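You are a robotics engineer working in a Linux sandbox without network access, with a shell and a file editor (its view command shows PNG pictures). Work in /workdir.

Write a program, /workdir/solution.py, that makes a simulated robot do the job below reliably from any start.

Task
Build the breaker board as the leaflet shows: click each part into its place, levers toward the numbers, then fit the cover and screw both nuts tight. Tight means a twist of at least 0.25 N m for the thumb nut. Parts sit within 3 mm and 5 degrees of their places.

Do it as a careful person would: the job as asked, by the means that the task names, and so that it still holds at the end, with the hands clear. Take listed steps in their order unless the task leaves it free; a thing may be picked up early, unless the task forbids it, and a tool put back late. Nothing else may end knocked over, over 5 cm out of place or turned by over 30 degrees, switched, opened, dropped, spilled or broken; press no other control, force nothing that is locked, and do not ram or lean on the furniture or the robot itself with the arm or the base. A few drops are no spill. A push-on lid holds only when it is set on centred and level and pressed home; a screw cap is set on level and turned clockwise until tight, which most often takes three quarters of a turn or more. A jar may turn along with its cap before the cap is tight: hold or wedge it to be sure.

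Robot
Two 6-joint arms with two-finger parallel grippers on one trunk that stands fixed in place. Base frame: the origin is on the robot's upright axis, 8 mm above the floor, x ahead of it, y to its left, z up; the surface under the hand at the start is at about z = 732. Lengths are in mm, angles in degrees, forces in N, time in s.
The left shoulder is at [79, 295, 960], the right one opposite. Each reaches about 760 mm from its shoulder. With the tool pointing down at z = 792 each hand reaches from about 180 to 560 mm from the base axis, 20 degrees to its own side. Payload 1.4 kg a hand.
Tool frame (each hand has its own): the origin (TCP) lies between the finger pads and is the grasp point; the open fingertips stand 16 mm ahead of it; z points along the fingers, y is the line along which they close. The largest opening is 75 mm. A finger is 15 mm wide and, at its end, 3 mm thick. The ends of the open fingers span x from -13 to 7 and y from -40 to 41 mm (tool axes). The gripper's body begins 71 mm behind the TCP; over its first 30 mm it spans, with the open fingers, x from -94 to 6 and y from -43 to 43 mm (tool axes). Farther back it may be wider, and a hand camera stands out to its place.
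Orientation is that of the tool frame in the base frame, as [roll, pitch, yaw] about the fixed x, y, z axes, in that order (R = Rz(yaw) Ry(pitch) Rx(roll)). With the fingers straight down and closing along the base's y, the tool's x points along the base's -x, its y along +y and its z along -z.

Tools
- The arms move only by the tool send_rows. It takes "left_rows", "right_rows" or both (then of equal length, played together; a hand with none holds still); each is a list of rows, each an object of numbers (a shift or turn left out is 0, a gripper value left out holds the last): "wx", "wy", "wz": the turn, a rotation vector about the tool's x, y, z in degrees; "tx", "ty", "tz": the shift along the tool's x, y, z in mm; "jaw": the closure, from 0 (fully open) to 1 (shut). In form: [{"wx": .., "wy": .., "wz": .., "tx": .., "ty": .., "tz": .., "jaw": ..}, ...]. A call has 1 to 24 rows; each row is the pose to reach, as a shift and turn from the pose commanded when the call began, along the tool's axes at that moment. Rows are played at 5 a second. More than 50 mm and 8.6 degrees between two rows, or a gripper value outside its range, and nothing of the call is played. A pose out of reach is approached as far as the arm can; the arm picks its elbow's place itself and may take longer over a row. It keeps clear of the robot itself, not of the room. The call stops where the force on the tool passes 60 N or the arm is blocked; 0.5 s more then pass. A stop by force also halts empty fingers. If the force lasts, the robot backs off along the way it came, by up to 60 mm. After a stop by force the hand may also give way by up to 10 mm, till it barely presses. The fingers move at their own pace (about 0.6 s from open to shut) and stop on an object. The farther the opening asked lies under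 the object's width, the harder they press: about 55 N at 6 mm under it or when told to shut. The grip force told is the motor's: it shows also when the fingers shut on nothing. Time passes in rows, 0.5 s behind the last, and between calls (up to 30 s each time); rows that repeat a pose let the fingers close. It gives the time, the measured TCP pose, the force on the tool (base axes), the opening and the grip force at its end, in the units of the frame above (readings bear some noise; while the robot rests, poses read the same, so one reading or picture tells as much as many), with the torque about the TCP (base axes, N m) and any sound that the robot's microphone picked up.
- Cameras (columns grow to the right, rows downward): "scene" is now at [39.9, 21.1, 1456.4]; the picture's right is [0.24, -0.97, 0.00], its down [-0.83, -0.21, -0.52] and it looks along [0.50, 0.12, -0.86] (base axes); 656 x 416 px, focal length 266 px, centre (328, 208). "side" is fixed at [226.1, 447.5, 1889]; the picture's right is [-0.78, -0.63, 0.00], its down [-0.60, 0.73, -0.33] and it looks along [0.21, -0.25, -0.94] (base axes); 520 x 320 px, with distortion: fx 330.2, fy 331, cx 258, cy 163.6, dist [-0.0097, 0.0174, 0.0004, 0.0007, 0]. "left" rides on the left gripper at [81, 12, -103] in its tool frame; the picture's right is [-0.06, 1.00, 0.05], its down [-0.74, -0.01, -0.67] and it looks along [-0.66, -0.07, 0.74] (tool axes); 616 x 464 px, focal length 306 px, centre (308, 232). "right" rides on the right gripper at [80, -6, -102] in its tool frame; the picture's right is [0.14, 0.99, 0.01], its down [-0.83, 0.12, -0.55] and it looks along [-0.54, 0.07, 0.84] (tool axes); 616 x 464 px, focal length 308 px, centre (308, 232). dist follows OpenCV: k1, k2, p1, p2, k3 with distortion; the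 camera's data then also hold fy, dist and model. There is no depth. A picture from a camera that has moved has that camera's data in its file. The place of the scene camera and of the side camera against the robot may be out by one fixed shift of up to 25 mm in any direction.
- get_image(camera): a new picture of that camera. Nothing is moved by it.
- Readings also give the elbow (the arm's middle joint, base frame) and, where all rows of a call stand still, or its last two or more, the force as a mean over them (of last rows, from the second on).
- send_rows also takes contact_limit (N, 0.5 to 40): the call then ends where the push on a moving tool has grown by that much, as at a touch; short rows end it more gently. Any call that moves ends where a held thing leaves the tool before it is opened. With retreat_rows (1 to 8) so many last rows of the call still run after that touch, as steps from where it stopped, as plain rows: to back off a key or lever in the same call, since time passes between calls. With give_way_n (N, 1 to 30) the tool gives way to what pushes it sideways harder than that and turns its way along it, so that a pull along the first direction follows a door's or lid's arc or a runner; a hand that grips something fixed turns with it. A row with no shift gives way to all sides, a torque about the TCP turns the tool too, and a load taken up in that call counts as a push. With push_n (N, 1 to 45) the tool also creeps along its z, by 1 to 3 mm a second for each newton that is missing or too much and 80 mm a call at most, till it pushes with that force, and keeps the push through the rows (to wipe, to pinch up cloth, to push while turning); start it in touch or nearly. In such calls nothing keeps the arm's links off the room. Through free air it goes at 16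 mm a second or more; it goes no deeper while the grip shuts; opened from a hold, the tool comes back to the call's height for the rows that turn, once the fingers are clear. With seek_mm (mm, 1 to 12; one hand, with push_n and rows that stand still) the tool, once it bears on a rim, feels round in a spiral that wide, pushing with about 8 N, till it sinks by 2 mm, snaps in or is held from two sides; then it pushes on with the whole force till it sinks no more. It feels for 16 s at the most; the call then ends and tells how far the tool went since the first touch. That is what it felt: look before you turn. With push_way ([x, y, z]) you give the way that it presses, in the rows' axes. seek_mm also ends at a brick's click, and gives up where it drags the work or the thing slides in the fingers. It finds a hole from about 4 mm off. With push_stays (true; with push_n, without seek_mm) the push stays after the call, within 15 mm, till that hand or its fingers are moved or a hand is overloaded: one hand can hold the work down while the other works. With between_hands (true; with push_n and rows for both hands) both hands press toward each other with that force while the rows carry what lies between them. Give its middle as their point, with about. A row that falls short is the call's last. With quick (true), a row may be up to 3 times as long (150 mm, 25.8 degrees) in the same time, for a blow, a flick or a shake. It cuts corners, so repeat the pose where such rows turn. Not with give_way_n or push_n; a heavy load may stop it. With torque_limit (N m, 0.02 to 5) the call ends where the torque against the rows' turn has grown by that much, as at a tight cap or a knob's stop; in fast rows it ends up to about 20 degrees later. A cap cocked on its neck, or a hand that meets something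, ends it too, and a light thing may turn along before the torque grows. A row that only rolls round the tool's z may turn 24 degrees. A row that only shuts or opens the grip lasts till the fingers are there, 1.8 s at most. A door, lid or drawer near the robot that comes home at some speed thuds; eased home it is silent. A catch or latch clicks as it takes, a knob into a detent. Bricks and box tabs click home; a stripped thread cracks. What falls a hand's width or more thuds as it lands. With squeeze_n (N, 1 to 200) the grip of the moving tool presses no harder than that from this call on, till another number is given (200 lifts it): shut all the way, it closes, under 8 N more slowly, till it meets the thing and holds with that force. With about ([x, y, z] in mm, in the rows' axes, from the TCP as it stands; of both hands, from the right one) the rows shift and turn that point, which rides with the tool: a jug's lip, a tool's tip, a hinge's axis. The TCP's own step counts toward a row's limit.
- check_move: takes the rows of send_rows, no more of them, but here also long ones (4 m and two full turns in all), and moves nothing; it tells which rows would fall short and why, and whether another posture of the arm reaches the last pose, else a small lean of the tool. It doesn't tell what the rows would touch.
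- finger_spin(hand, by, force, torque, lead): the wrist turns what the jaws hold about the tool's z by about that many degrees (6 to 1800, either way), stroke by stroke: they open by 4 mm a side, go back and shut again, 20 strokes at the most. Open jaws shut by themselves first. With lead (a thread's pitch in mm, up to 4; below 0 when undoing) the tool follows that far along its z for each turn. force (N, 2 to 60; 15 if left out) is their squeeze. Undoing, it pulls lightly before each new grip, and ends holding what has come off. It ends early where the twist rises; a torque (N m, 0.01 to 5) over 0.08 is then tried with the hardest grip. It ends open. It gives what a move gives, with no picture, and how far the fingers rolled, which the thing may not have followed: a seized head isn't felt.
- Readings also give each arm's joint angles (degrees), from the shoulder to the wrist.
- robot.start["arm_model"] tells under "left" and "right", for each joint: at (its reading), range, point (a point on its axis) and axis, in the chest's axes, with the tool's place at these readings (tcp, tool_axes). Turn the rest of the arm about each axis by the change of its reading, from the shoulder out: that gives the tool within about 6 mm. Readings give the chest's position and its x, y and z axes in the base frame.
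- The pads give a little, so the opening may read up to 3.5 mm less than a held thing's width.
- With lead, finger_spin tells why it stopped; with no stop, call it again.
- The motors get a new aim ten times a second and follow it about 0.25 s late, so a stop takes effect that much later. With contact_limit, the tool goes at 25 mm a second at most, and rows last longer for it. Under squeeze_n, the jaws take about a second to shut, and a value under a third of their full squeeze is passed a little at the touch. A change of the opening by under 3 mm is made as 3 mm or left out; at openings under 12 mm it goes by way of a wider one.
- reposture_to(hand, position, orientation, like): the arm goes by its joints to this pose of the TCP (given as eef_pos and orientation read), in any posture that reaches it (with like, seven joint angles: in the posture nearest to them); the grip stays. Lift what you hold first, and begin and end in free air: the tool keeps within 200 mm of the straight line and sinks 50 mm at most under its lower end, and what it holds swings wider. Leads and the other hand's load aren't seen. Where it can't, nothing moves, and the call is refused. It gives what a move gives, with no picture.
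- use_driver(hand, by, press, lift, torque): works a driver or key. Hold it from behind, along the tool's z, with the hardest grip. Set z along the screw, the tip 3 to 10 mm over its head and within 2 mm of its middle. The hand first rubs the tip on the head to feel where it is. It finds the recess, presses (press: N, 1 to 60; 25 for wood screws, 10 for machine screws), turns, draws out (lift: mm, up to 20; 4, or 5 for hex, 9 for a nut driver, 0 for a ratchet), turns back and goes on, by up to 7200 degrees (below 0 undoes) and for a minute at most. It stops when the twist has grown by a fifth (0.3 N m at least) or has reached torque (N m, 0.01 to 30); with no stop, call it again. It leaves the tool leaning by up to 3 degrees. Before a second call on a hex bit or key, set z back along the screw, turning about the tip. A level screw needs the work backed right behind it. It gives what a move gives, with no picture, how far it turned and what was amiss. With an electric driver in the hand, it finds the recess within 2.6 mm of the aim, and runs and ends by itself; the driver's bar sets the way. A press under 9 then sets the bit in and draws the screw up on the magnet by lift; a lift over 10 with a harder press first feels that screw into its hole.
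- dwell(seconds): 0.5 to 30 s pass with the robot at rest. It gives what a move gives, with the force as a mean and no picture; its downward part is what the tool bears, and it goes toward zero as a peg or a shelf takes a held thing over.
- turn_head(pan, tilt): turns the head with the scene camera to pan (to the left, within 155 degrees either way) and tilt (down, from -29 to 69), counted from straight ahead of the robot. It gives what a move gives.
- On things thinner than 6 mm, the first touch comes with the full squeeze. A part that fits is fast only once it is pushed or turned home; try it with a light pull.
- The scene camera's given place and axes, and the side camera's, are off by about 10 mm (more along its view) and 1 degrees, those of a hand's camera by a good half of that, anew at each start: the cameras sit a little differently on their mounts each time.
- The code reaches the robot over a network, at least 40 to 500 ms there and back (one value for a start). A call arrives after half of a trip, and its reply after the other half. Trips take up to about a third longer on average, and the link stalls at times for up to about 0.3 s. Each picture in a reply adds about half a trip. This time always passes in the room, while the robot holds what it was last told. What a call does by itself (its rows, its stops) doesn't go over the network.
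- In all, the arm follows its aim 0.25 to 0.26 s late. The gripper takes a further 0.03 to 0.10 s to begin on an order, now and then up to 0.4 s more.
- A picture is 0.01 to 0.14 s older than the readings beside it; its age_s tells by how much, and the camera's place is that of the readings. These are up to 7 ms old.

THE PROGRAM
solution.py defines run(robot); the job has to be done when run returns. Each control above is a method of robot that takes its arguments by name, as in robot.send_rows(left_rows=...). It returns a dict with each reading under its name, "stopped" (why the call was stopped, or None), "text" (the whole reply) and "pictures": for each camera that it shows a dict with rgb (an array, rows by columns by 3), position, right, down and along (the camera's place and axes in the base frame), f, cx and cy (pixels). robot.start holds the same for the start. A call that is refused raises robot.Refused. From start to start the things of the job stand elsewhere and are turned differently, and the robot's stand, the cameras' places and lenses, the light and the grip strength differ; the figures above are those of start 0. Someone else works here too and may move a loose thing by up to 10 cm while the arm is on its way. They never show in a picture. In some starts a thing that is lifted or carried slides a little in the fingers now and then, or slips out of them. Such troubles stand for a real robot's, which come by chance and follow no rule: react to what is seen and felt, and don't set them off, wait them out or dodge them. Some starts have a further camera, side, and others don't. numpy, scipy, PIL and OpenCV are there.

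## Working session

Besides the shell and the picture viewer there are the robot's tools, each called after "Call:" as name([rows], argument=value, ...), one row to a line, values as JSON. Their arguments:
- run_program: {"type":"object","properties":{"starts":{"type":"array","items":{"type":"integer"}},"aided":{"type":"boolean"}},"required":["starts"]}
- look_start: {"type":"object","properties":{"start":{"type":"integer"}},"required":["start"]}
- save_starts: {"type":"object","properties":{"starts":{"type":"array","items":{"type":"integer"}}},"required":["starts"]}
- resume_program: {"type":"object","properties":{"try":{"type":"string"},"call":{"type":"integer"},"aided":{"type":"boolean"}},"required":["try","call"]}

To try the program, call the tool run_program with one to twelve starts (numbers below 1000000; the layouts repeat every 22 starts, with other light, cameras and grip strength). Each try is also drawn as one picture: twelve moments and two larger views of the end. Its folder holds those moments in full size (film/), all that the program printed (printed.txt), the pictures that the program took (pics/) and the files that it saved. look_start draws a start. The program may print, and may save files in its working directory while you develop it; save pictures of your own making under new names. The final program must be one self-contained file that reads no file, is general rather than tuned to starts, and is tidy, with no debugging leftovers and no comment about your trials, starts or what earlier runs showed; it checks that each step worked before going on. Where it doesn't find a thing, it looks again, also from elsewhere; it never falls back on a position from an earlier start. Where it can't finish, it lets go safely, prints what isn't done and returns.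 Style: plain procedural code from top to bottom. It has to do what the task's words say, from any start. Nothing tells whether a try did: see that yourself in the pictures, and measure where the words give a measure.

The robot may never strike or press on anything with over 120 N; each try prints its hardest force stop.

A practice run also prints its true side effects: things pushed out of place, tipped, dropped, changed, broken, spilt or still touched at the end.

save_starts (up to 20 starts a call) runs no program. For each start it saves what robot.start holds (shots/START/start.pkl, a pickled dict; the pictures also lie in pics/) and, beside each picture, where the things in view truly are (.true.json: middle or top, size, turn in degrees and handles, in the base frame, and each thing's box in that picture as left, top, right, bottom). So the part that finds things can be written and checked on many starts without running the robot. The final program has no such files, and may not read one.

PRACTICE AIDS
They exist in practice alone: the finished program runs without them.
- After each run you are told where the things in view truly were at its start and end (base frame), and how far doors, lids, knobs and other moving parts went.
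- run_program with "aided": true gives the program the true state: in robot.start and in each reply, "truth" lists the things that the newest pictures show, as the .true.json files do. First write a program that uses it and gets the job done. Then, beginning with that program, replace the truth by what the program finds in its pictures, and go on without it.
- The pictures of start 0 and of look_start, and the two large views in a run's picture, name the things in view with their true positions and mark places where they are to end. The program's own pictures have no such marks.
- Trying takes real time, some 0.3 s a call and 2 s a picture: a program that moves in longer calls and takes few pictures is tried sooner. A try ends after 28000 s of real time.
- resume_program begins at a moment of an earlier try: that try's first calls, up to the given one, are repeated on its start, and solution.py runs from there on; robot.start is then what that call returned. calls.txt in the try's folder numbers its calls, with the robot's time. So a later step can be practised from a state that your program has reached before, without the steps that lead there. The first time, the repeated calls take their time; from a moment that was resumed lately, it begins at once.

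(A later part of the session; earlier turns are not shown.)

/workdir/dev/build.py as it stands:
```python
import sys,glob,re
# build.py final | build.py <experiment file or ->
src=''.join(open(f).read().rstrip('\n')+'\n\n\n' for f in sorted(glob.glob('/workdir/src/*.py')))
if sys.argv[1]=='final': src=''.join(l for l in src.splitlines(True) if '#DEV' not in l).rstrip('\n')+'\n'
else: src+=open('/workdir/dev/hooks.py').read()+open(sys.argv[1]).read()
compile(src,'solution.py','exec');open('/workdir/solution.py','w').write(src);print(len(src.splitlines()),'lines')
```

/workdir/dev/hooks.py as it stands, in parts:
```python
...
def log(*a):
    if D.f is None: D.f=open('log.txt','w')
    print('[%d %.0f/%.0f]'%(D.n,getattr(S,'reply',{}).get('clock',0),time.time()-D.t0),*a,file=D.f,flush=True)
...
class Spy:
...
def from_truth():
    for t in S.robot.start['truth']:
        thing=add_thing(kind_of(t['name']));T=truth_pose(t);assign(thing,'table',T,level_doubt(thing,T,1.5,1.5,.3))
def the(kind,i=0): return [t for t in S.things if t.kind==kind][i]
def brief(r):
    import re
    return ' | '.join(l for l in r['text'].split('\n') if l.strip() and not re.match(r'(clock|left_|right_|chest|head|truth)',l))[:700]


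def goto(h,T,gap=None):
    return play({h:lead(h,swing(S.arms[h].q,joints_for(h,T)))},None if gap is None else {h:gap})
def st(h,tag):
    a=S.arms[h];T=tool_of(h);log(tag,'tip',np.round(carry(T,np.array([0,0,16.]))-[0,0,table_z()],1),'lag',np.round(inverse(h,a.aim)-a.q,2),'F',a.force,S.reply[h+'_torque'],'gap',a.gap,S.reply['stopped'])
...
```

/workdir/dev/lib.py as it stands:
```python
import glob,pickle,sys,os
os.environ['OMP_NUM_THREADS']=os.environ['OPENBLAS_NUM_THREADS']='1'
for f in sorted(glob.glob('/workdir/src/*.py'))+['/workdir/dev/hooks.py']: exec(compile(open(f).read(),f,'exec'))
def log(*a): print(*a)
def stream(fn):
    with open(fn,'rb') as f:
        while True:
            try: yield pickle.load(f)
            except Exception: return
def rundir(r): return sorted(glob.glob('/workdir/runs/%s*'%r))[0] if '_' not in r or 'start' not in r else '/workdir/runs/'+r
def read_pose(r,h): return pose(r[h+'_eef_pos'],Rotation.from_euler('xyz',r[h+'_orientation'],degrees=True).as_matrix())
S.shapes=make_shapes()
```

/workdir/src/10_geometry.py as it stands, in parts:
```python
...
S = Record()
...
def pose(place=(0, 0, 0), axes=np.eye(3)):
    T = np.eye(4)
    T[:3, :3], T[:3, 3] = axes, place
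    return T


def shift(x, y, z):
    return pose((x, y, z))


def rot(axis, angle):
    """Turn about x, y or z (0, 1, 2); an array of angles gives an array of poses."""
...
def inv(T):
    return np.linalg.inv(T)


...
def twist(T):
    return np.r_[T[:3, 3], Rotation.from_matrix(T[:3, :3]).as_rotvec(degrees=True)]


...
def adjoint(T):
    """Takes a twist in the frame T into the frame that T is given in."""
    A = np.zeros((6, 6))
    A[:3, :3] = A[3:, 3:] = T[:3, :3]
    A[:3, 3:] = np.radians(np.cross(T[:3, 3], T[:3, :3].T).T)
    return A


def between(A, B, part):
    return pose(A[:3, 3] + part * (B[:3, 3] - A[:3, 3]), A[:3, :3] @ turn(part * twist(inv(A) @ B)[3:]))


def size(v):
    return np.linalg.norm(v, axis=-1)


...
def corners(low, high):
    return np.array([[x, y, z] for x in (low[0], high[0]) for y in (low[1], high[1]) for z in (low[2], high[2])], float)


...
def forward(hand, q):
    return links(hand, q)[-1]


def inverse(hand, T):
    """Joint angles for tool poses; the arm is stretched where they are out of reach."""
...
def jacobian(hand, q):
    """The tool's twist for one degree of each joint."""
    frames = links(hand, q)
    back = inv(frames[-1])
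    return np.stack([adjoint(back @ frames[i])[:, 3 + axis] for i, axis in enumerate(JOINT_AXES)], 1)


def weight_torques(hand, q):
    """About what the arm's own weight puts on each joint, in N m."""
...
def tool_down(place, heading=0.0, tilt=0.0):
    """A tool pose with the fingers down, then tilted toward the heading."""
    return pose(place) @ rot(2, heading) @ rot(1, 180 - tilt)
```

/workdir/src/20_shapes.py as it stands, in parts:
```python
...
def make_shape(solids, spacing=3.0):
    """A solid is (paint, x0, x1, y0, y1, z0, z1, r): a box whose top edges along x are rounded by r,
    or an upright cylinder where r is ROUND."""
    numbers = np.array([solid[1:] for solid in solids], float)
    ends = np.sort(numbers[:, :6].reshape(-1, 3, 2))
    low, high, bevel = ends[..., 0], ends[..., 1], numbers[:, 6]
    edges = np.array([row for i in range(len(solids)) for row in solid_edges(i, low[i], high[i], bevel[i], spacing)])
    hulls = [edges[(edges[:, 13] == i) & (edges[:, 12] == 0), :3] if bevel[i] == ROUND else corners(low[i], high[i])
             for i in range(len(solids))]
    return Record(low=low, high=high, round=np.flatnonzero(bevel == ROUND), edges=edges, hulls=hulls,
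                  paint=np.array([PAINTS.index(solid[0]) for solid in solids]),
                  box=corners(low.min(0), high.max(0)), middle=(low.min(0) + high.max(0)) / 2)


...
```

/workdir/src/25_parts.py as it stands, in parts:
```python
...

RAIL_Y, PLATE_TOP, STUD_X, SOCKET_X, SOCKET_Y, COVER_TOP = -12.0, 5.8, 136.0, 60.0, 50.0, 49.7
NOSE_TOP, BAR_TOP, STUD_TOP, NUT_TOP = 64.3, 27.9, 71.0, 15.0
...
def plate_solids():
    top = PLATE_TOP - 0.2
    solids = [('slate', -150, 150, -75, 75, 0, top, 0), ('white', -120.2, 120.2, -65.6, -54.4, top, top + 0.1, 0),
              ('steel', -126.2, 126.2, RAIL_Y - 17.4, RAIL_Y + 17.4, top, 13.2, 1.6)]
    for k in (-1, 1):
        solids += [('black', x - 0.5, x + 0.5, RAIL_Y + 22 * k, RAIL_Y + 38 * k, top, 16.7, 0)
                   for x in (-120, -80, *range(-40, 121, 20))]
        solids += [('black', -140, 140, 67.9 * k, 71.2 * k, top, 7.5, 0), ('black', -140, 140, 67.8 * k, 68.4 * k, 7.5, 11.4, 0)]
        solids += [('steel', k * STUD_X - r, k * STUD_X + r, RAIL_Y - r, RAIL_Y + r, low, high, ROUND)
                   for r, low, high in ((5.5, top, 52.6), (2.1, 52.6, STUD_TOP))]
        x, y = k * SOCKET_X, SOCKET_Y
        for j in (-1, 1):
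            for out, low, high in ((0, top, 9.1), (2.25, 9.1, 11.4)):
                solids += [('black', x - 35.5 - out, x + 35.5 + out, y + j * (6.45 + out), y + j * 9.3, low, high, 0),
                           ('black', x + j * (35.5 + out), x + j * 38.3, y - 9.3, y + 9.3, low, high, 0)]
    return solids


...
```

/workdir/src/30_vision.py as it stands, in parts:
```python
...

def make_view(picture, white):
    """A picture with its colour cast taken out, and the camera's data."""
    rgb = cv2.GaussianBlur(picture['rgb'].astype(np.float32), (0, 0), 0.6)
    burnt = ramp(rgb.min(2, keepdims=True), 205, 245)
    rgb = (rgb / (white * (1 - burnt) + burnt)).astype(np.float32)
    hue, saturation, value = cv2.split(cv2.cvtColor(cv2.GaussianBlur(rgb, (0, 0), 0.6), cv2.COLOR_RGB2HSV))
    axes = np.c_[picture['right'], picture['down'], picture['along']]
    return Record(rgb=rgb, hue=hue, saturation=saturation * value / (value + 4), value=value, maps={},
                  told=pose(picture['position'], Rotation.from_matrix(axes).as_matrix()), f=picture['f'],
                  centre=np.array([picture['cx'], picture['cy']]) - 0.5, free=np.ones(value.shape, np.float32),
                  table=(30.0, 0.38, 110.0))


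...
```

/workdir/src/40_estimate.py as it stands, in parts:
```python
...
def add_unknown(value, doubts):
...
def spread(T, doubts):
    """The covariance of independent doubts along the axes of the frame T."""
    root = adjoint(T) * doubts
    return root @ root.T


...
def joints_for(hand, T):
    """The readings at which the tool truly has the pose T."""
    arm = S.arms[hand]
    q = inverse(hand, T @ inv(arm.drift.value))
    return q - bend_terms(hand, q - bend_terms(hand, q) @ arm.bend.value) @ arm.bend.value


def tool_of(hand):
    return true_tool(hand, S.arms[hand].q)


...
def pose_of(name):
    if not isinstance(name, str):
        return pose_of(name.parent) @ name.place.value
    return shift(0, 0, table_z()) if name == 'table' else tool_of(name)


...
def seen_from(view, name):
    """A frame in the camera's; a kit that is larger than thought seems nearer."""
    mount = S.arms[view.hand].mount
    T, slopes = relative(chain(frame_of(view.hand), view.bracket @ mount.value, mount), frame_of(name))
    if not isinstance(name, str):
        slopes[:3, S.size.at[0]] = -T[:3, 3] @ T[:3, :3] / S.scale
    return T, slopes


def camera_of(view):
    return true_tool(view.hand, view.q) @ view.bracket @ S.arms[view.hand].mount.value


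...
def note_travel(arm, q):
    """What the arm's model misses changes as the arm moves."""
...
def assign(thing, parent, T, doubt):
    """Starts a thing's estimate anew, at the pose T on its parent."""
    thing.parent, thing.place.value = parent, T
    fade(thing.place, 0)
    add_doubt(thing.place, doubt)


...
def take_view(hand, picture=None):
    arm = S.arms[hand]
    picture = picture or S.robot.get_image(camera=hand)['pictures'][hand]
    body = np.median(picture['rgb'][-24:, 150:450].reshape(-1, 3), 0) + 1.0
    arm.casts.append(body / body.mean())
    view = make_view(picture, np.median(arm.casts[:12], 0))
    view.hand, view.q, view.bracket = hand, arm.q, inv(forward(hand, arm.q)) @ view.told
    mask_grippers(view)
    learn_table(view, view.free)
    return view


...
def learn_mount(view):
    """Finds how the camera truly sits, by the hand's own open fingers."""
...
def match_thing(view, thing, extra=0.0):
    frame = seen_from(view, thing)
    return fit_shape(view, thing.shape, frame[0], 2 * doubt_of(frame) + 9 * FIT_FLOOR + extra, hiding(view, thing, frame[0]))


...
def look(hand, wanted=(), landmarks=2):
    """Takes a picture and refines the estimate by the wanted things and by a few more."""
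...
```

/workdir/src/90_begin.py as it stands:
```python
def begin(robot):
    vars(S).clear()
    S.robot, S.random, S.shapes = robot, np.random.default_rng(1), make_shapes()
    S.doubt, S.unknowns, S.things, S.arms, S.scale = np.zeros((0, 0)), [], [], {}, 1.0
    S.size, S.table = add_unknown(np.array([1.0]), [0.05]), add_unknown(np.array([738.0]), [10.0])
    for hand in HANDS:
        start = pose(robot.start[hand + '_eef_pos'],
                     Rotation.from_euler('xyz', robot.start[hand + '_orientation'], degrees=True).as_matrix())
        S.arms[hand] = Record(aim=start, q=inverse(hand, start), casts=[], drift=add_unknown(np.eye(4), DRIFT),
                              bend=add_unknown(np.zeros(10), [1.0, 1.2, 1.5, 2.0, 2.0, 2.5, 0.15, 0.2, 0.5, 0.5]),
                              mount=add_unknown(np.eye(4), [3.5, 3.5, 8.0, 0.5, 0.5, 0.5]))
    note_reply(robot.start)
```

View /workdir/v/a.png

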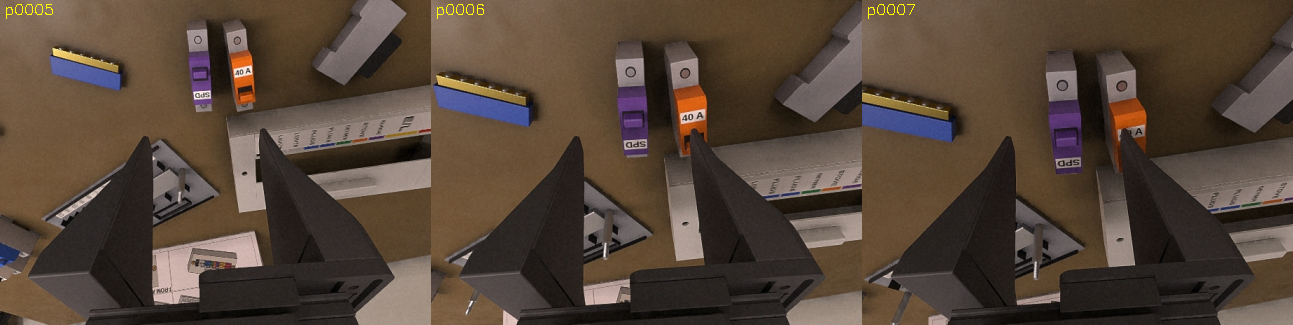

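```bash
cd /workdir && cat > src/50_motion.py <<'E'
# ---------------------------------------------------------------- moving

STIFFNESS = np.radians([78.0, 78.0, 78.0, 10.5, 10.5, 10.5])
AIM_LOW, AIM_HIGH = np.array([-120, -80, -68, -87, -87, -117]), np.array([120, 115, 84, 87, 87, 117])


class Setback(Exception):
    """A step didn't go as planned."""


def read_pose(reply, hand):
    return pose(reply[hand + '_eef_pos'], Rotation.from_euler('xyz', reply[hand + '_orientation'], degrees=True).as_matrix())


def note_reply(reply):
    for hand, arm in S.arms.items():
        note_travel(arm, inverse(hand, read_pose(reply, hand)))
        arm.gap, arm.force = reply[hand + '_finger_gap'], np.array(reply[hand + '_wrist_force'])
    S.reply = reply
    return reply


def friction(hand, q):
    """How far each joint trails its aim: the part that follows its motion, and the steady part."""
    load = weight_torques(hand, q)
    return (np.array([0.45, 1.55 + 0.15 * (max(load[1], 3) - 9), 1.1, 1.25, 1.25, 0.85]),
            np.array([0, -0.27, -0.2, 0, 0, 0]) + S.arms[hand].sag)


def straining(hand, q, force, point=(0, 0, 0)):
    """How far the joints' aims must lie ahead for the tool to bear on a point of its frame with a force."""
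    force = forward(hand, q)[:3, :3].T @ force
    slopes = adjoint(inv(pose(point))) @ jacobian(hand, q)
    return np.degrees(slopes[:3].T @ force) / 1000 / STIFFNESS


def play(aims, gaps=None, **options):
    """Plays rows of joint aims for one hand or both, with rows put in where a step is too long."""
    poses = {hand: [S.arms[hand].aim] for hand in aims}
    for i in range(max(len(rows) for rows in aims.values())):
        steps = {hand: (poses[hand][-1], forward(hand, rows[min(i, len(rows) - 1)].clip(AIM_LOW, AIM_HIGH)))
                 for hand, rows in aims.items()}
        changes = [twist(inv(A) @ B) for A, B in steps.values()]
        parts = 1 + int(max(max(size(change[:3]) / 49, size(change[3:]) / 8.4) for change in changes))
        for hand, (A, B) in steps.items():
            poses[hand] += [between(A, B, (k + 1) / parts) for k in range(parts)]
    for first in range(1, len(poses[hand]), 24):
        rows = {}
        for hand in aims:
            back, jaw = inv(S.arms[hand].aim), {'jaw': float(1 - gaps[hand] / 75)} if gaps else {}
            rows[hand + '_rows'] = [dict(zip(('tx', 'ty', 'tz', 'wx', 'wy', 'wz'), twist(back @ T).tolist()), **jaw)
                                    for T in poses[hand][first:first + 24]]
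        reply = note_reply(S.robot.send_rows(**rows, **options))
        cut = [hand for hand in aims if reply['stopped'] or hand + ' hand out of reach' in reply['text']]
        for hand in aims:
            S.arms[hand].aim = read_pose(reply, hand) if hand in cut else poses[hand][first:first + 24][-1]
        if cut:
            log('CUT', brief(reply))  #DEV
            raise Setback('a move was cut short')
    return reply


def lead(hand, path):
    """Aims that run ahead of a path of joint angles by what friction holds back."""
    path = np.array([S.arms[hand].q, *path])
    aims = []
    for i in range(1, len(path)):
        drag, sag = friction(hand, path[i])
        way = path[min(i + 1, len(path) - 1)] - path[max(0, min(i - 1, len(path) - 3))]
        aims.append(path[i] + sag + drag * np.clip(way / 0.08, -1, 1))
    return aims


def line(hand, start, end, step):
    change = twist(inv(start) @ end)
    count = 1 + int(max(size(change[:3]) / step, size(change[3:]) / min(7, step / 3)))
    return [joints_for(hand, between(start, end, (i + 1) / count)) for i in range(count)]


def swing(start, end):
    count = 1 + int(np.abs(end - start).max() / 6)
    return list(np.linspace(start, end, count + 1)[1:])


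def glide(hand, T, step=15.0, gap=None):
    play({hand: lead(hand, line(hand, tool_of(hand), T, step))}, None if gap is None else {hand: gap})


def relax(hand):
    """Sets the aim where the arm rests, so that it strains against nothing."""
    arm = S.arms[hand]
    start, end = inverse(hand, arm.aim), arm.q + friction(hand, arm.q)[1]
    play({hand: swing(start, end)})


def settle(hand, T, within=1.0, point=(0, 0, 8), upward=2.0, tries=6):
    """Brings a point of the tool to its place in the pose T, moving as few joints as will do."""
    arm = S.arms[hand]
    level = adjoint(inv(pose(point, T[:3, :3].T))) / np.array([within, within, upward, 1.2, 1.2, within])[:, None]
    choices = [np.array(choice, bool) for choice in np.ndindex((2,) * 6)][1:]
    for attempt in range(tries + 1):
        miss = level @ twist(inv(tool_of(hand)) @ T)
        log('  settle', np.round(miss, 1), arm.sag)  #DEV
        if max(size(miss[:2]), *np.abs(miss[2:])) < 1:
            return True
        if attempt == tries or attempt > 1 and size(twist(inv(tool_of(hand)) @ T)[:3]) > 8:
            return False
        slopes, steps = level @ jacobian(hand, arm.q), np.zeros((len(choices), 6))
        for step, moving in zip(steps, choices):
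            step[moving] = np.linalg.lstsq(slopes[:, moving], miss, rcond=None)[0]
        scatter = (size(slopes.T) * [0.09, 0.11, 0.11, 0.16, 0.13, 0.13]) ** 2
        step = steps[np.argmin(size(steps @ slopes.T - miss) ** 2 + 0.5 * np.array(choices) @ scatter)]
        goal = arm.q + step
        drag, sag = friction(hand, goal)
        play({hand: [goal + sag + np.sign(step) * (drag - 0.08)]})
        arm.sag = np.clip(arm.sag + np.where(step != 0, 0.6 * (goal - arm.q), 0), -np.minimum(2 / STIFFNESS, 3),
                          np.minimum(2 / STIFFNESS, 3))


def set_jaws(hand, gap, squeeze=200):
    note_reply(S.robot.send_rows(**{hand + '_rows': [{'jaw': float(1 - gap / 75)}]}, squeeze_n=squeeze))
    return S.arms[hand].gap
E
python3 - <<'E'
s=open('/workdir/src/90_begin.py').read()
s=s.replace('''pose(robot.start[hand + '_eef_pos'],
                     Rotation.from_euler('xyz', robot.start[hand + '_orientation'], degrees=True).as_matrix())''','read_pose(robot.start, hand)').replace('casts=[], ','sag=np.zeros(6), casts=[], ')
open('/workdir/src/90_begin.py','w').write(s)
E
cat > dev/e2.py <<'E'
def rel(m,pl,seat): return np.round(twist(inv(pose_of(pl)@seat)@pose_of(m)),1)
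def pick(h,m,G,gap):
    W=lambda up:shift(0,0,up)@pose_of(m)@G
    goto(h,W(100),gap);look(h,[m]);glide(h,W(35));look(h,[m]);settle(h,W(35),2.5,upward=5);glide(h,W(0),8);look(h,[m]);settle(h,W(0),1.5)
    relax(h);set_jaws(h,0);st(h,'gripped');assert S.arms[h].gap>35
    assign(m,h,inv(tool_of(h))@pose_of(m),spread(G,[1.5,2,1,2,2,2]));look(h,[m]);log('held',twist(m.place.value@G))
    glide(h,shift(0,0,100)@tool_of(h));look(h,[m]);log('held',twist(m.place.value@G));return G
def push(h,m,T,F,n=2):
    q=joints_for(h,T);drag,sag=friction(h,q);way=np.clip((joints_for(h,shift(0,0,-5)@T)-q)/.3,-1,1)
    return play({h:[q+sag+drag*way+straining(h,q,np.array([0,0,-F]),m.place.value[:3,3])]*n})
def run(robot):
    begin(Spy(robot));from_truth()
    h='left';a=S.arms[h]
    for p,yaw,tilt,gap in(([330,330,980],10,0,75),([330,200,960],-35,0,50)):
        goto(h,tool_down(p,yaw,tilt),gap);learn_mount(take_view(h));look(h,(),4)
    pl=the('plate');three=abs(pose_of(pl)[1,3]-135)<3
    for name,x,offs in((('stove breaker',-10,[(0,0),(1.5,0),(-1.5,0),(3,0),(0,2.5),(0,-2.5),(0,5),(0,0)]),('surge arrester',-30,[(0,0)])) if three else (('geyser breaker',10,[(0,0),(0,0),(0,0)]),('surge arrester',-30,[(0,0)]))):
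        m=the(name);G=tool_down([0,0,64*S.scale],0);G=min([G,G@rot(2,180)],key=lambda g:abs(inverse(h,pose_of(m)@g)[5]+(30 if name[1]=='t' else 0)));pick(h,m,G,65)
        seat=pose(np.array([x,RAIL_Y,PLATE_TOP])*S.scale)
        if inverse(h,pose_of(pl)@seat@G)[5]<0: seat=seat@rot(2,180);log('REVERSED')
        W=lambda dx,dy,up:pose_of(pl)@seat@shift(dx,dy,up)@inv(m.place.value)
        goto(h,W(0,0,100));look(h,[m,pl],0)
        for dx,dy in offs:
            foot=m.place.value[:3,3]
            if len(offs)==1:
                glide(h,W(0,0,76));settle(h,W(0,0,76),1,foot)
            glide(h,W(dx,dy,16),10);look(h,[m,pl],0);settle(h,W(dx,dy,15),.7,foot);log('ABOVE',dx,dy,rel(m,pl,seat))
            glide(h,W(dx,dy,-3),3);log('down',rel(m,pl,seat),a.force,brief(S.reply)[64:]);look(h,[m,pl],0);log('SEEN',rel(m,pl,seat))
        for F in(4,8,12,16,22,30,40):
            r=push(h,m,tool_of(h),F);log('push',F,rel(m,pl,seat),a.force,brief(r)[64:],[k for k in r if 'sound' in k]);assert size(rel(m,pl,seat)[:3])<20
        look(h,[m,pl],0);log('SEEN',rel(m,pl,seat));relax(h)
        T=tool_of(h);q=a.q.copy();drag,sag=friction(h,q)
        for F in(0,6,9):
            r=play({h:[q+sag+straining(h,q,np.array([0,0,F]))]*2});log('pull',F,rel(m,pl,seat),a.force,brief(r)[64:])
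        look(h,[m,pl],0);log('SEEN',rel(m,pl,seat));play({h:[q+sag+straining(h,q,np.array([0,0,-5]))]});relax(h)
        set_jaws(h,60);assign(m,pl,inv(pose_of(pl))@pose_of(m),np.eye(6)*.5);glide(h,shift(0,0,60)@tool_of(h));look(h,[m,pl],0);log('END',rel(m,pl,seat));glide(h,shift(0,0,40)@tool_of(h))
E
python3 dev/build.py dev/e2.py
```

```text
1017 lines
```

Call:
run_program(starts=[3,1], aided=true)

```text
start 3: the program ran to its end; ended at 193 s after 160 calls; force stops 0; side effects: none; picture: runs/009_start3/film.png
truly, at the start (base frame, mm): breaker board back plate middle [514.0, 135.0, 780.0], turned -68.0 degrees; breaker board cover middle [465.0, 485.0, 779.0], turned -94.0 degrees; main switch middle [496.0, -396.0, 764.0], turned 41.0 degrees; earth leakage unit middle [191.0, 490.0, 764.0], turned -83.0 degrees; surge arrester middle [302.0, 327.0, 781.0], turned -100.0 degrees; stove circuit breaker middle [311.0, 366.0, 781.0], turned 88.0 degrees; geyser circuit breaker middle [470.0, -192.0, 781.0], turned -108.0 degrees; plug circuit breaker middle [574.0, -337.0, 781.0], turned 76.0 degrees; plug circuit breaker middle [514.0, -92.0, 781.0], turned 104.0 degrees; light circuit breaker middle [378.0, -318.0, 781.0], turned -133.0 degrees; light circuit breaker middle [569.0, -154.0, 781.0], turned 96.0 degrees; blanking module middle [324.0, 501.0, 754.0], turned 50.0 degrees; neutral bar middle [279.0, 206.0, 751.0], turned -120.0 degrees; earth bar middle [285.0, -170.0, 751.0], turned 148.0 degrees; thumb nut middle [567.0, -217.0, 752.0], turned 8.0 degrees; thumb nut middle [316.0, 37.0, 752.0], turned 81.0 degrees
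truly, at the end (base frame, mm): breaker board back plate middle [514.0, 135.0, 780.0], turned -68.0 degrees; breaker board cover middle [465.0, 485.0, 779.0], turned -94.0 degrees; main switch middle [496.0, -396.0, 764.0], turned 41.0 degrees; earth leakage unit middle [191.0, 490.0, 764.0], turned -83.0 degrees; surge arrester middle [491.0, 159.0, 790.0], turned 112.0 degrees; stove circuit breaker middle [499.0, 140.0, 789.0], turned -68.0 degrees; geyser circuit breaker middle [470.0, -192.0, 781.0], turned -108.0 degrees; plug circuit breaker middle [574.0, -337.0, 781.0], turned 76.0 degrees; plug circuit breaker middle [514.0, -92.0, 781.0], turned 104.0 degrees; light circuit breaker middle [378.0, -318.0, 781.0], turned -133.0 degrees; light circuit breaker middle [569.0, -154.0, 781.0], turned 96.0 degrees; blanking module middle [324.0, 501.0, 754.0], turned 50.0 degrees; neutral bar middle [279.0, 206.0, 751.0], turned -120.0 degrees; earth bar middle [285.0, -170.0, 751.0], turned 148.0 degrees; thumb nut middle [567.0, -217.0, 752.0], turned 8.0 degrees; thumb nut middle [316.0, 37.0, 752.0], turned 81.0 degrees

start 1: the program crashed; ended at 35 s after 23 calls; force stops 0; side effects: nb geyser is still touched; picture: runs/009_start1/film.png
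truly, at the start (base frame, mm): breaker board back plate middle [562.0, 89.0, 766.0], turned -88.0 degrees; breaker board cover middle [529.0, 414.0, 765.0], turned -88.0 degrees; main switch middle [384.0, 523.0, 750.0], turned -8.0 degrees; earth leakage unit middle [586.0, -500.0, 750.0], turned -19.0 degrees; surge arrester middle [408.0, 199.0, 767.0], turned 122.0 degrees; stove circuit breaker middle [621.0, -122.0, 767.0], turned -88.0 degrees; geyser circuit breaker middle [395.0, 393.0, 767.0], turned -108.0 degrees; plug circuit breaker middle [549.0, -179.0, 767.0], turned -66.0 degrees; plug circuit breaker middle [528.0, -409.0, 767.0], turned 125.0 degrees; light circuit breaker middle [529.0, -319.0, 767.0], turned -62.0 degrees; light circuit breaker middle [411.0, -370.0, 767.0], turned -72.0 degrees; blanking module middle [234.0, 434.0, 741.0], turned -169.0 degrees; neutral bar middle [396.0, 311.0, 738.0], turned -93.0 degrees; earth bar middle [411.0, -133.0, 738.0], turned -49.0 degrees; thumb nut middle [414.0, -232.0, 739.0], turned 173.0 degrees; thumb nut middle [413.0, 129.0, 739.0], turned -9.0 degrees
truly, at the end (base frame, mm): breaker board back plate middle [562.0, 89.0, 766.0], turned -88.0 degrees; breaker board cover middle [529.0, 414.0, 765.0], turned -88.0 degrees; main switch middle [384.0, 523.0, 750.0], turned -8.0 degrees; earth leakage unit middle [586.0, -500.0, 750.0], turned -19.0 degrees; surge arrester middle [408.0, 199.0, 767.0], turned 122.0 degrees; stove circuit breaker middle [621.0, -122.0, 767.0], turned -88.0 degrees; geyser circuit breaker middle [524.0, 103.0, 779.0], turned 88.0 degrees; plug circuit breaker middle [549.0, -179.0, 767.0], turned -66.0 degrees; plug circuit breaker middle [528.0,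 -409.0, 767.0], turned 125.0 degrees; light circuit breaker middle [529.0, -319.0, 767.0], turned -62.0 degrees; light circuit breaker middle [411.0, -370.0, 767.0], turned -72.0 degrees; blanking module middle [234.0, 434.0, 741.0], turned -169.0 degrees; neutral bar middle [396.0, 311.0, 738.0], turned -93.0 degrees; earth bar middle [411.0, -133.0, 738.0], turned -49.0 degrees; thumb nut middle [414.0, -232.0, 739.0], turned 173.0 degrees; thumb nut middle [413.0, 129.0, 739.0], turned -9.0 degrees
Traceback (most recent call last):
  File "solution.py", line 1008, in run
    glide(h,W(dx,dy,16),10);look(h,[m,pl],0);settle(h,W(dx,dy,15),.7,foot);log('ABOVE',dx,dy,rel(m,pl,seat))
                                             ~~~~~~^^^^^^^^^^^^^^^^^^^^^^^
  File "solution.py", line 909, in settle
    play({hand: [goal + sag + np.sign(step) * (drag - 0.08)]})
    ~~~~^^^^^^^^^^^^^^^^^^^^^^^^^^^^^^^^^^^^^^^^^^^^^^^^^^^^^^
  File "solution.py", line 853, in play
    raise Setback('a move was cut short')
<run_path>.Setback: a move was cut short
```

```bash
cd /workdir && for r in runs/009*; do echo $r; grep -c 'fit.* OK' $r/log.txt; grep -c settle $r/log.txt; grep -v 'fit.* OK\|settle\|None$' $r/log.txt | cut -d']' -f2- | cut -c1-200 | tr -s ' ' | head -70; done
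```

```text
runs/009_start1
25
3
 fit 2 neutral bar no m0.55 n126 s1.9 [-2. 2.2 8.1 -0.4 0.7 -0.1]
 held [ 0.76 -0.58 -1.01 0.4 0.23 -0.14]
 held [ 1.12 0.23 -0.74 0.42 0.39 -0.26]
 REVERSED
 fit 10 geyser breaker no m0.27 n162 s1.2 [-0.3 0.3 -0.1 0. -0.2 -0.2]
 fit 11 geyser breaker no m0.32 n168 s12.8 [ 1.3 0.1 -1. 0.1 0.2 -0.1]
 CUT left joints allow a turn about the tool's z of: [60.0, -10.0] | stops so far: 1 | stopped in row 7 (left hand): the arm was blocked; the commanded pose is now the measured one
runs/009_start3
85
65
 held [ 0.56 -0.19 0.94 -0.37 0.34 -0.37]
 fit 9 stove breaker no m0.88 n163 s33.4 [-1.4 3.3 0.3 0.6 0.1 0. ]
 held [ 0.57 -0.19 0.92 -0.35 0.35 -0.35]
 ABOVE 0 0 [ 0.5 0. 15.2 0.2 -0.2 -0.1]
 down [-1.5 -0.6 10.5 -0. 0.2 -0.1] [ 4.6 -1.1 10.3] 
 SEEN [-0.6 -1.6 11.5 0.2 -0. -0.2]
 ABOVE 1.5 0 [ 1.8 0.2 14.9 0.2 0.4 0.1]
 down [ 1.2 1.8 1. 0.1 0. -0. ] [ 1.6 -1.1 6.4] 
 SEEN [ 1. -0.1 1.6 0.2 -0. -0.1]
 ABOVE -1.5 0 [ 1.7 1.9 17.4 0.8 -0. -0.1]
 down [ 1.9 3.4 9.9 0.6 -0.6 0. ] [ 7.2 -2.9 12. ] 
 SEEN [ 2.3 2. 11.3 0.7 -0.7 -0. ]
 ABOVE 3 0 [ 8.3 5.4 20.7 0.4 -1.4 -0.1]
 down [ 3.4 1.2 10.7 0.2 -0.3 0.1] [10.6 -4. 13.1] 
 SEEN [ 3.9 -0.3 11.3 0.2 -0.6 0. ]
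 ABOVE 0 2.5 [ 0.2 2.1 14.4 0.1 0.1 -0.2]
 down [-0.2 1.2 10.4 -0.2 0.1 -0.1] [10.9 -4. 13.6] 
 SEEN [-0.4 0.5 10.6 -0.2 0.1 -0.2]
 ABOVE 0 -2.5 [-1.5 -4.4 12.4 -0.8 -0.4 0.1]
 down [-1.7 -6.3 10. -0.3 0.3 0.1] [0. 0.1 7.5] 
 SEEN [-1.4 -6.8 11.1 -0.2 0.1 0.1]
 fit 23 stove breaker no m0.80 n161 s27.0 [-1.7 -1.7 -0.3 0. 0. 0. ]
 ABOVE 0 5 [-0. 5.2 16.7 0. 0. 0.1]
 down [-0.3 5.4 11. 0. 0.1 -0. ] [12.3 -4.6 13. ] 
 SEEN [-0.8 4.3 11.1 0.1 0. -0.2]
 ABOVE 0 0 [-3.5 -4. 14.2 -1.2 0.1 0.1]
 down [ 0.5 1.7 1.1 0.4 0.4 -0. ] [ 6.2 -2.2 5.7] 
 SEEN [ 0.4 -0. 1.6 0.4 0.3 -0.1]
 push 4 [ 0.7 -0.1 1.4 0.4 0.2 -0.1] [ 4.2 -1.5 7.1] []
 push 8 [ 0.8 -0.4 0.8 0.3 0.2 -0.1] [ 2. -1.4 10.8] []
 push 12 [ 0.9 -0.5 0.4 0.2 0.2 -0.1] [-11. 4.6 12.7] []
 push 16 [ 1.1 -1.3 -0. 0.1 0.2 -0.1] [-9.3 4.2 17.1] []
 push 22 [ 0.5 -2. -1.8 -0.2 0.4 -0.1] [-6.1 3.8 24.1] heard: snap []
 push 30 [-2.4 -5.3 -7.9 -0.9 1. -0.1] [-4. 2.6 30.6] []
 push 40 [-3.2 -6.3 -9.4 -1.1 1.1 -0.1] [-6.4 3.6 40.6] []
 fit 27 plate no m0.21 n308 s7.9 [ 1.1 -1.9 0.5 -0.1 -0.2 -0.4]
 SEEN [-3.2 -6.3 -9.4 -1.1 1.1 -0.1]
 pull 0 [ 0.4 -0.1 1.6 0.2 0.4 -0. ] [-6.5 3.7 -3.4] 
 pull 6 [-0.6 0.6 2.2 0.2 0.5 0.1] [-1.5 0.6 -5.3] 
 pull 9 [-0.4 0.3 2.7 0.2 0.5 0.1] [ -6.6 2.4 -10.6] 
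 SEEN [0.3 0.1 0.9 0.2 0.4 0. ]
 END [ 0.7 -0.1 -0.2 0.3 0.2 0. ]
 fit 31 plate no m0.99 n11 s5.0 [ 3.5 -0.9 2.1 0.1 -0.4 -0.3]
 held [-0.16 -0.21 -0.98 -0.46 0.18 -0.58]
 fit 34 surge arrester no m0.87 n169 s37.3 [ 1.3 -3.2 0.3 -0.4 -0.1 -0. ]
 held [-0.17 -0.21 -0.97 -0.45 0.17 -0.57]
 REVERSED
 ABOVE 0 0 [ 0.4 -0.4 14.2 -0.4 -0.5 -0. ]
 down [ 0.3 0.2 7.6 -0.1 -0.3 -0. ] [ 4.1 -2.1 9.2] 
 SEEN [-0.7 0.7 8. -0.2 -0.1 -0.1]
 push 4 [-1.4 1.3 7.9 -0.3 -0.2 -0.2] [ 4.1 -1.6 9.2] []
 push 8 [-2. 2.2 7.5 -0.2 -0.2 -0.3] [-0.9 0.4 12.4] []
 push 12 [-2.1 2.7 6.6 -0.1 -0.2 -0.3] [-2.9 2.4 15.8] []
 push 16 [-2.2 2.8 6.1 -0.1 -0.2 -0.3] [-4.9 3.4 19.6] []
 push 22 [-1.8 3.3 5.5 -0.1 -0.3 -0.3] [-6.3 2.8 26.1] []
 push 30 [ 1.5 5.1 -3. 0.4 -1.1 -0.3] [-4.2 1.5 32.7] []
 push 40 [ 1.7 5.9 -4.6 0.5 -1.2 -0.3] [-1.5 2.1 42.8] []
 fit 38 plate no m0.26 n274 s8.4 [ 0.6 -2.4 0.4 -0.2 -0.1 0. ]
 SEEN [ 1.8 6.1 -4.7 0.5 -1.1 -0.3]
 pull 0 [-1.6 -1. 4.8 -0.8 -0.4 -0.3] [ 3. -0.7 1.5] 
 pull 6 [-0.9 -0.9 5.6 -0.7 -0.5 -0.2] [-2.5 1.2 -4.9] 
 pull 9 [-0.6 -1. 5.9 -0.7 -0.6 -0.2] [-2.4 1. -7.2] 
 SEEN [-0.3 -1.2 4.6 -0.7 -0.5 -0.1]
 END [-0.4 -0.5 3.1 -0.1 0.1 -0. ]
```

```bash
cd /workdir && cat > dev/show.py <<'E'
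exec(open('/workdir/dev/lib.py').read())
# show.py run scale cols [crop x0,y0,x1,y1] [raw] pics...
a=sys.argv[1:];d=rundir(a[0]);k=float(a[1]);cols=int(a[2]);a=a[3:];crop=None
if ',' in a[0]: crop=[int(x) for x in a.pop(0).split(',')]
raw=a[0]=='raw' and a.pop(0)
ids=[j for x in a for j in(range(int(x.split('-')[0]),int(x.split('-')[-1])+1))]
F=[] if raw else [f for f in stream(d+'/fits.pkl') if f[0] in ids];ims=[]
for i in ids:
    im=cv2.imread(d+'/p%04d.jpg'%i)
    if im is None: continue
    im=cv2.resize(cv2.convertScaleAbs(im,alpha=min(1.8,100/np.median(im))),None,fx=k,fy=k,interpolation=cv2.INTER_CUBIC if k>1 else cv2.INTER_AREA)
    for f in F:
        if f[0]==i:
            for p,w in zip(f[3],f[4]): cv2.circle(im,tuple(np.int32(((p+.5)*k-.5)*16)),int(6*k),((0,255,0) if f[2] else (255,255,0)) if w>.15 else (0,0,255),-1,16,4)
    if crop: c=[int(x*k) for x in crop];im=im[c[1]:c[3],c[0]:c[2]].copy()
    cv2.putText(im,str(i),(3,14),0,.5,(0,255,255),1);ims.append(im)
H=max(i.shape[0] for i in ims);W=max(i.shape[1] for i in ims);M=np.zeros((H*-(-len(ims)//cols),W*min(cols,len(ims)),3),'u1')
for n,i in enumerate(ims): M[n//cols*H:n//cols*H+i.shape[0],n%cols*W:n%cols*W+i.shape[1]]=i
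cv2.imwrite('/workdir/v/a.png',M)
E
cat > /tmp/a.py <<'E'
exec(open('/workdir/dev/lib.py').read())
d=pickle.load(open('shots/3/start.pkl','rb'))
def told(p): return pose(p['position'],Rotation.from_matrix(np.c_[p['right'],p['down'],p['along']]).as_matrix())
B=inv(read_pose(d,'left'))@told(d['pictures']['left'])
for f in sorted(glob.glob('runs/009_start3/p*.pkl'))[:14]:
    h,rec,st=pickle.load(open(f,'rb'));T=told(rec['data'])@inv(B);q=st['arms'][h].q
    print(rec['pic'],twist(inv(forward(h,q))@T),inverse(h,T)-q,rec['data'].get('age_s'))
print(rec['data'])
for f in sorted(glob.glob('runs/009_start3/p*.pkl'))[11:]:
    h,rec,st=pickle.load(open(f,'rb'));print(rec['pic'],[(t['name'][:5],t['centre'],t['foot_top_z']) for t in rec['truth'] if 'stove' in t['name'] or 'surge' in t['name'] and rec['pic']>35]) if rec['pic'] in(12,14,26,27,28,29,30,35,36,37,38,39,40) else 0
E
python3 /tmp/a.py; python3 dev/show.py 009_start1 .7 3 9-11; cp v/a.png v/b.png;  python3 dev/show.py 009_start3 1.3 3 140,90,470,370 12 26 27 29 37 40;
```

```text
1 [-0.75  0.25  0.58 -0.02 -0.21  0.44] [-0.02 -0.03  0.13 -0.31  0.03  0.42] 0.093
2 [-0.47  0.22  2.16 -0.02  0.17  0.42] [-0.02  0.26  0.21 -0.31  0.01  0.4 ] 0.077
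3 [-0.    0.14  0.77 -0.03  0.1   0.32] [-0.05  0.09  0.08 -0.08  0.05  0.27] 0.07
4 [-0.02  0.21  0.78 -0.03  0.11  0.36] [-0.04  0.1   0.07 -0.07  0.05  0.32] 0.084
5 [-0.1  -1.05  0.31  0.01 -0.09 -0.49] [-0.09  0.11 -0.06 -0.1   0.07 -0.58] 0.091
6 [-1.16 -2.76  0.22  0.6  -0.27 -0.15] [-0.    0.03 -0.03 -0.65  0.01 -0.16] 0.095
7 [-0.4  -1.71  0.27  0.32 -0.21  0.11] [-0.11  0.06 -0.04 -0.39  0.06 -0.01] 0.098
8 [-0.08 -0.11  0.04  0.04 -0.02 -0.01] [ 0.   -0.    0.01 -0.05  0.01 -0.  ] 0.087
9 [ 1.15  2.52 -0.18 -0.72  0.22  0.  ] [-0.06  0.07 -0.08  0.75  0.08 -0.05] 0.099
10 [-0.93 -0.52  0.31 -0.06  0.02  0.44] [-0.16 -0.14  0.35 -0.24  0.08  0.27] 0.095
11 [-0.33  0.23  0.43 -0.13 -0.11  0.03] [-0.02 -0.13  0.32 -0.36  0.01  0.01] 0.09
12 [-0.12 -0.24  0.12 -0.03 -0.02  0.01] [-0.03 -0.1   0.21 -0.15  0.01 -0.02] 0.076
13 [ 0.09 -0.39  0.65  0.07  0.03 -0.02] [-0.02 -0.02  0.18 -0.09 -0.03 -0.04] 0.079
14 [ 0.2  -0.12  0.05 -0.07 -0.02  0.04] [-0.01 -0.21  0.41 -0.26  0.04  0.03] 0.092
{'position': array([474.7, 227.1, 921.5]), 'right': array([ 0.94,  0.34, -0.01]), 'down': array([ 0.27, -0.72,  0.64]), 'along': array([ 0.21, -0.6 , -0.77]), 'f': 324.2, 'cx': 308.0, 'cy': 232.0, 'age_s': 0.092}
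12 [('stove', [496.0, 141.0, 800.0], [763.0, 837.0])]
14 [('stove', [498.0, 140.0, 790.0], [753.0, 827.0])]
26 [('stove', [499.0, 140.0, 790.0], [753.0, 827.0])]
27 [('stove', [499.0, 140.0, 789.0], [752.0, 826.0])]
28 [('stove', [499.0, 140.0, 789.0], [753.0, 825.0])]
29 [('stove', [499.0, 140.0, 789.0], [753.0, 825.0])]
30 [('stove', [499.0, 140.0, 789.0], [753.0, 825.0])]
35 [('stove', [499.0, 140.0, 789.0], [753.0, 825.0])]
36 [('surge', [487.0, 158.0, 803.0], [767.0, 840.0]), ('stove', [499.0, 140.0, 789.0], [753.0, 825.0])]
37 [('surge', [490.0, 158.0, 796.0], [759.0, 833.0]), ('stove', [499.0, 140.0, 789.0], [753.0, 825.0])]
38 [('surge', [491.0, 159.0, 792.0], [755.0, 830.0]), ('stove', [499.0, 140.0, 789.0], [753.0, 825.0])]
39 [('surge', [492.0, 159.0, 792.0], [755.0, 829.0]), ('stove', [499.0, 140.0, 789.0], [753.0, 825.0])]
40 [('surge', [491.0, 159.0, 790.0], [754.0, 827.0]), ('stove', [499.0, 140.0, 789.0], [753.0, 825.0])]
```

View /workdir/v/a.png

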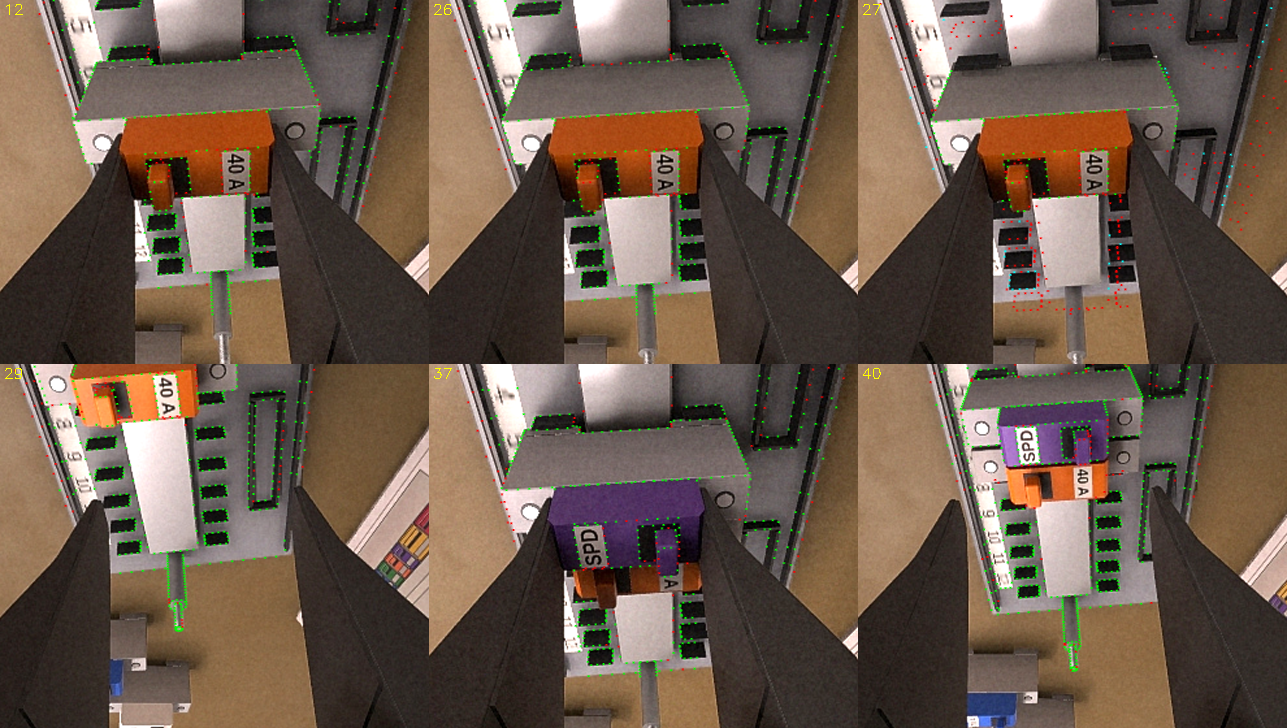

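View /workdir/v/b.png

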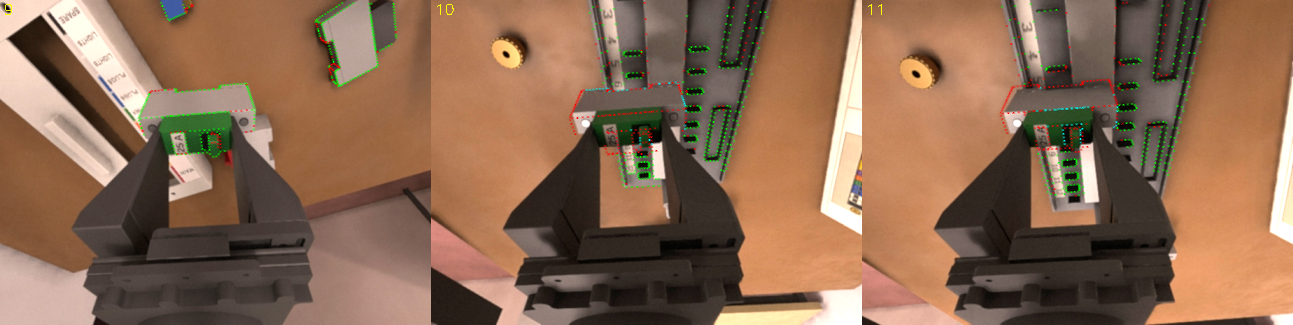

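```bash
cd /workdir
python3 - <<'E'
import re
s=open('/workdir/src/25_parts.py').read()
s=s.replace("-12.0, 5.8, 136.0","-12.0, 7.8, 136.0").replace("-75, 75, 0, top, 0), ('white', -120.2","-75, 75, 2, top, 0), ('white', -120.2").replace("top, 13.2, 1.6","top, 15.2, 1.6").replace("top, 16.7, 0","top, 18.7, 0")
s=s.replace("top, 7.5, 0), ('black', -140, 140, 67.8 * k, 68.4 * k, 7.5, 11.4, 0)","top, 9.5, 0), ('black', -140, 140, 67.8 * k, 68.4 * k, 9.5, 13.4, 0)").replace("((5.5, top, 52.6), (2.1, 52.6, STUD_TOP))","((5.5, top, 54.6), (2.1, 54.6, STUD_TOP))").replace("((0, top, 9.1), (2.25, 9.1, 11.4))","((0, top, 11.1), (2.25, 11.1, 13.4))")
open('/workdir/src/25_parts.py','w').write(s)
s=open('/workdir/src/20_shapes.py').read()
s=s.replace('''    return Record(low=low''','''    least, most = np.minimum(low.min(0), 0), high.max(0)
    return Record(low=low''').replace("box=corners(low.min(0), high.max(0)), middle=(low.min(0) + high.max(0)) / 2","box=corners(least, most), middle=(least + most) / 2")
open('/workdir/src/20_shapes.py','w').write(s)
s=open('/workdir/src/40_estimate.py').read()
s=s.replace("view.bracket @ mount.value","mount.value").replace("view.bracket @ S.arms","S.arms").replace("view.hand, view.q, view.bracket = hand, arm.q, inv(forward(hand, arm.q)) @ view.told","view.hand, view.q = hand, arm.q")
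open('/workdir/src/40_estimate.py','w').write(s)
s=open('/workdir/src/30_vision.py').read()
s=s.replace('''    axes = np.c_[picture['right'], picture['down'], picture['along']]
''','').replace("told=pose(picture['position'], Rotation.from_matrix(axes).as_matrix()), f=","told=told_pose(picture), f=").replace('''def make_view''','''def told_pose(picture):
    axes = np.c_[picture['right'], picture['down'], picture['along']]
    return pose(picture['position'], Rotation.from_matrix(axes).as_matrix())


def make_view''')
open('/workdir/src/30_vision.py','w').write(s)
s=open('/workdir/src/90_begin.py').read()
s=s.replace("mount=add_unknown(np.eye(4), [3.5, 3.5, 8.0, 0.5, 0.5, 0.5]))","mount=add_unknown(inv(start) @ told_pose(robot.start['pictures'][hand]), [3.5, 3.5, 8.0, 0.5, 0.5, 0.5]))")
open('/workdir/src/90_begin.py','w').write(s)
E
cat > dev/e3.py <<'E'
def run(robot):
    begin(Spy(robot));from_truth()
    h='left';a=S.arms[h]
    for p,yaw,tilt,gap in(([330,330,980],10,0,75),([330,200,960],-35,0,50)):
        goto(h,tool_down(p,yaw,tilt),gap);note_reply(S.robot.dwell(seconds=.5));learn_mount(take_view(h));look(h,(),4)
    pl=the('plate');c=pose_of(pl)[:3,3];out=[]
    for tilt in(0,18):
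        T=tool_down(c+[-50,10,105],-80,tilt);goto(h,T,75);note_reply(S.robot.dwell(seconds=1));look(h,[pl],0);q0=a.q.copy()
        for j in range(6):
            for sg in(1,-1,1,0):
                drag,sag=friction(h,q0);goal=a.q.copy();goal[j]=q0[j]+sg*(1.2 if j<3 else 2);aim=goal+sag+drag*np.sign(goal-a.q)
                play({h:[aim]});qs=[a.q]
                for _ in range(2): note_reply(S.robot.dwell(seconds=.5));qs.append(a.q)
                v=take_view(h);f=match_thing(v,pl,np.diag([4,4,4,.5,.5,.5]))
                out.append(dict(tilt=tilt,j=j,sg=sg,aim=aim,goal=goal,qs=qs,tool=pose_of(pl)@inv(f.T)@inv(a.mount.value),m=f.match))
    pickle.dump(out,open('out.pkl','wb'))
E
python3 dev/build.py dev/e3.py
```

```text
1002 lines
```

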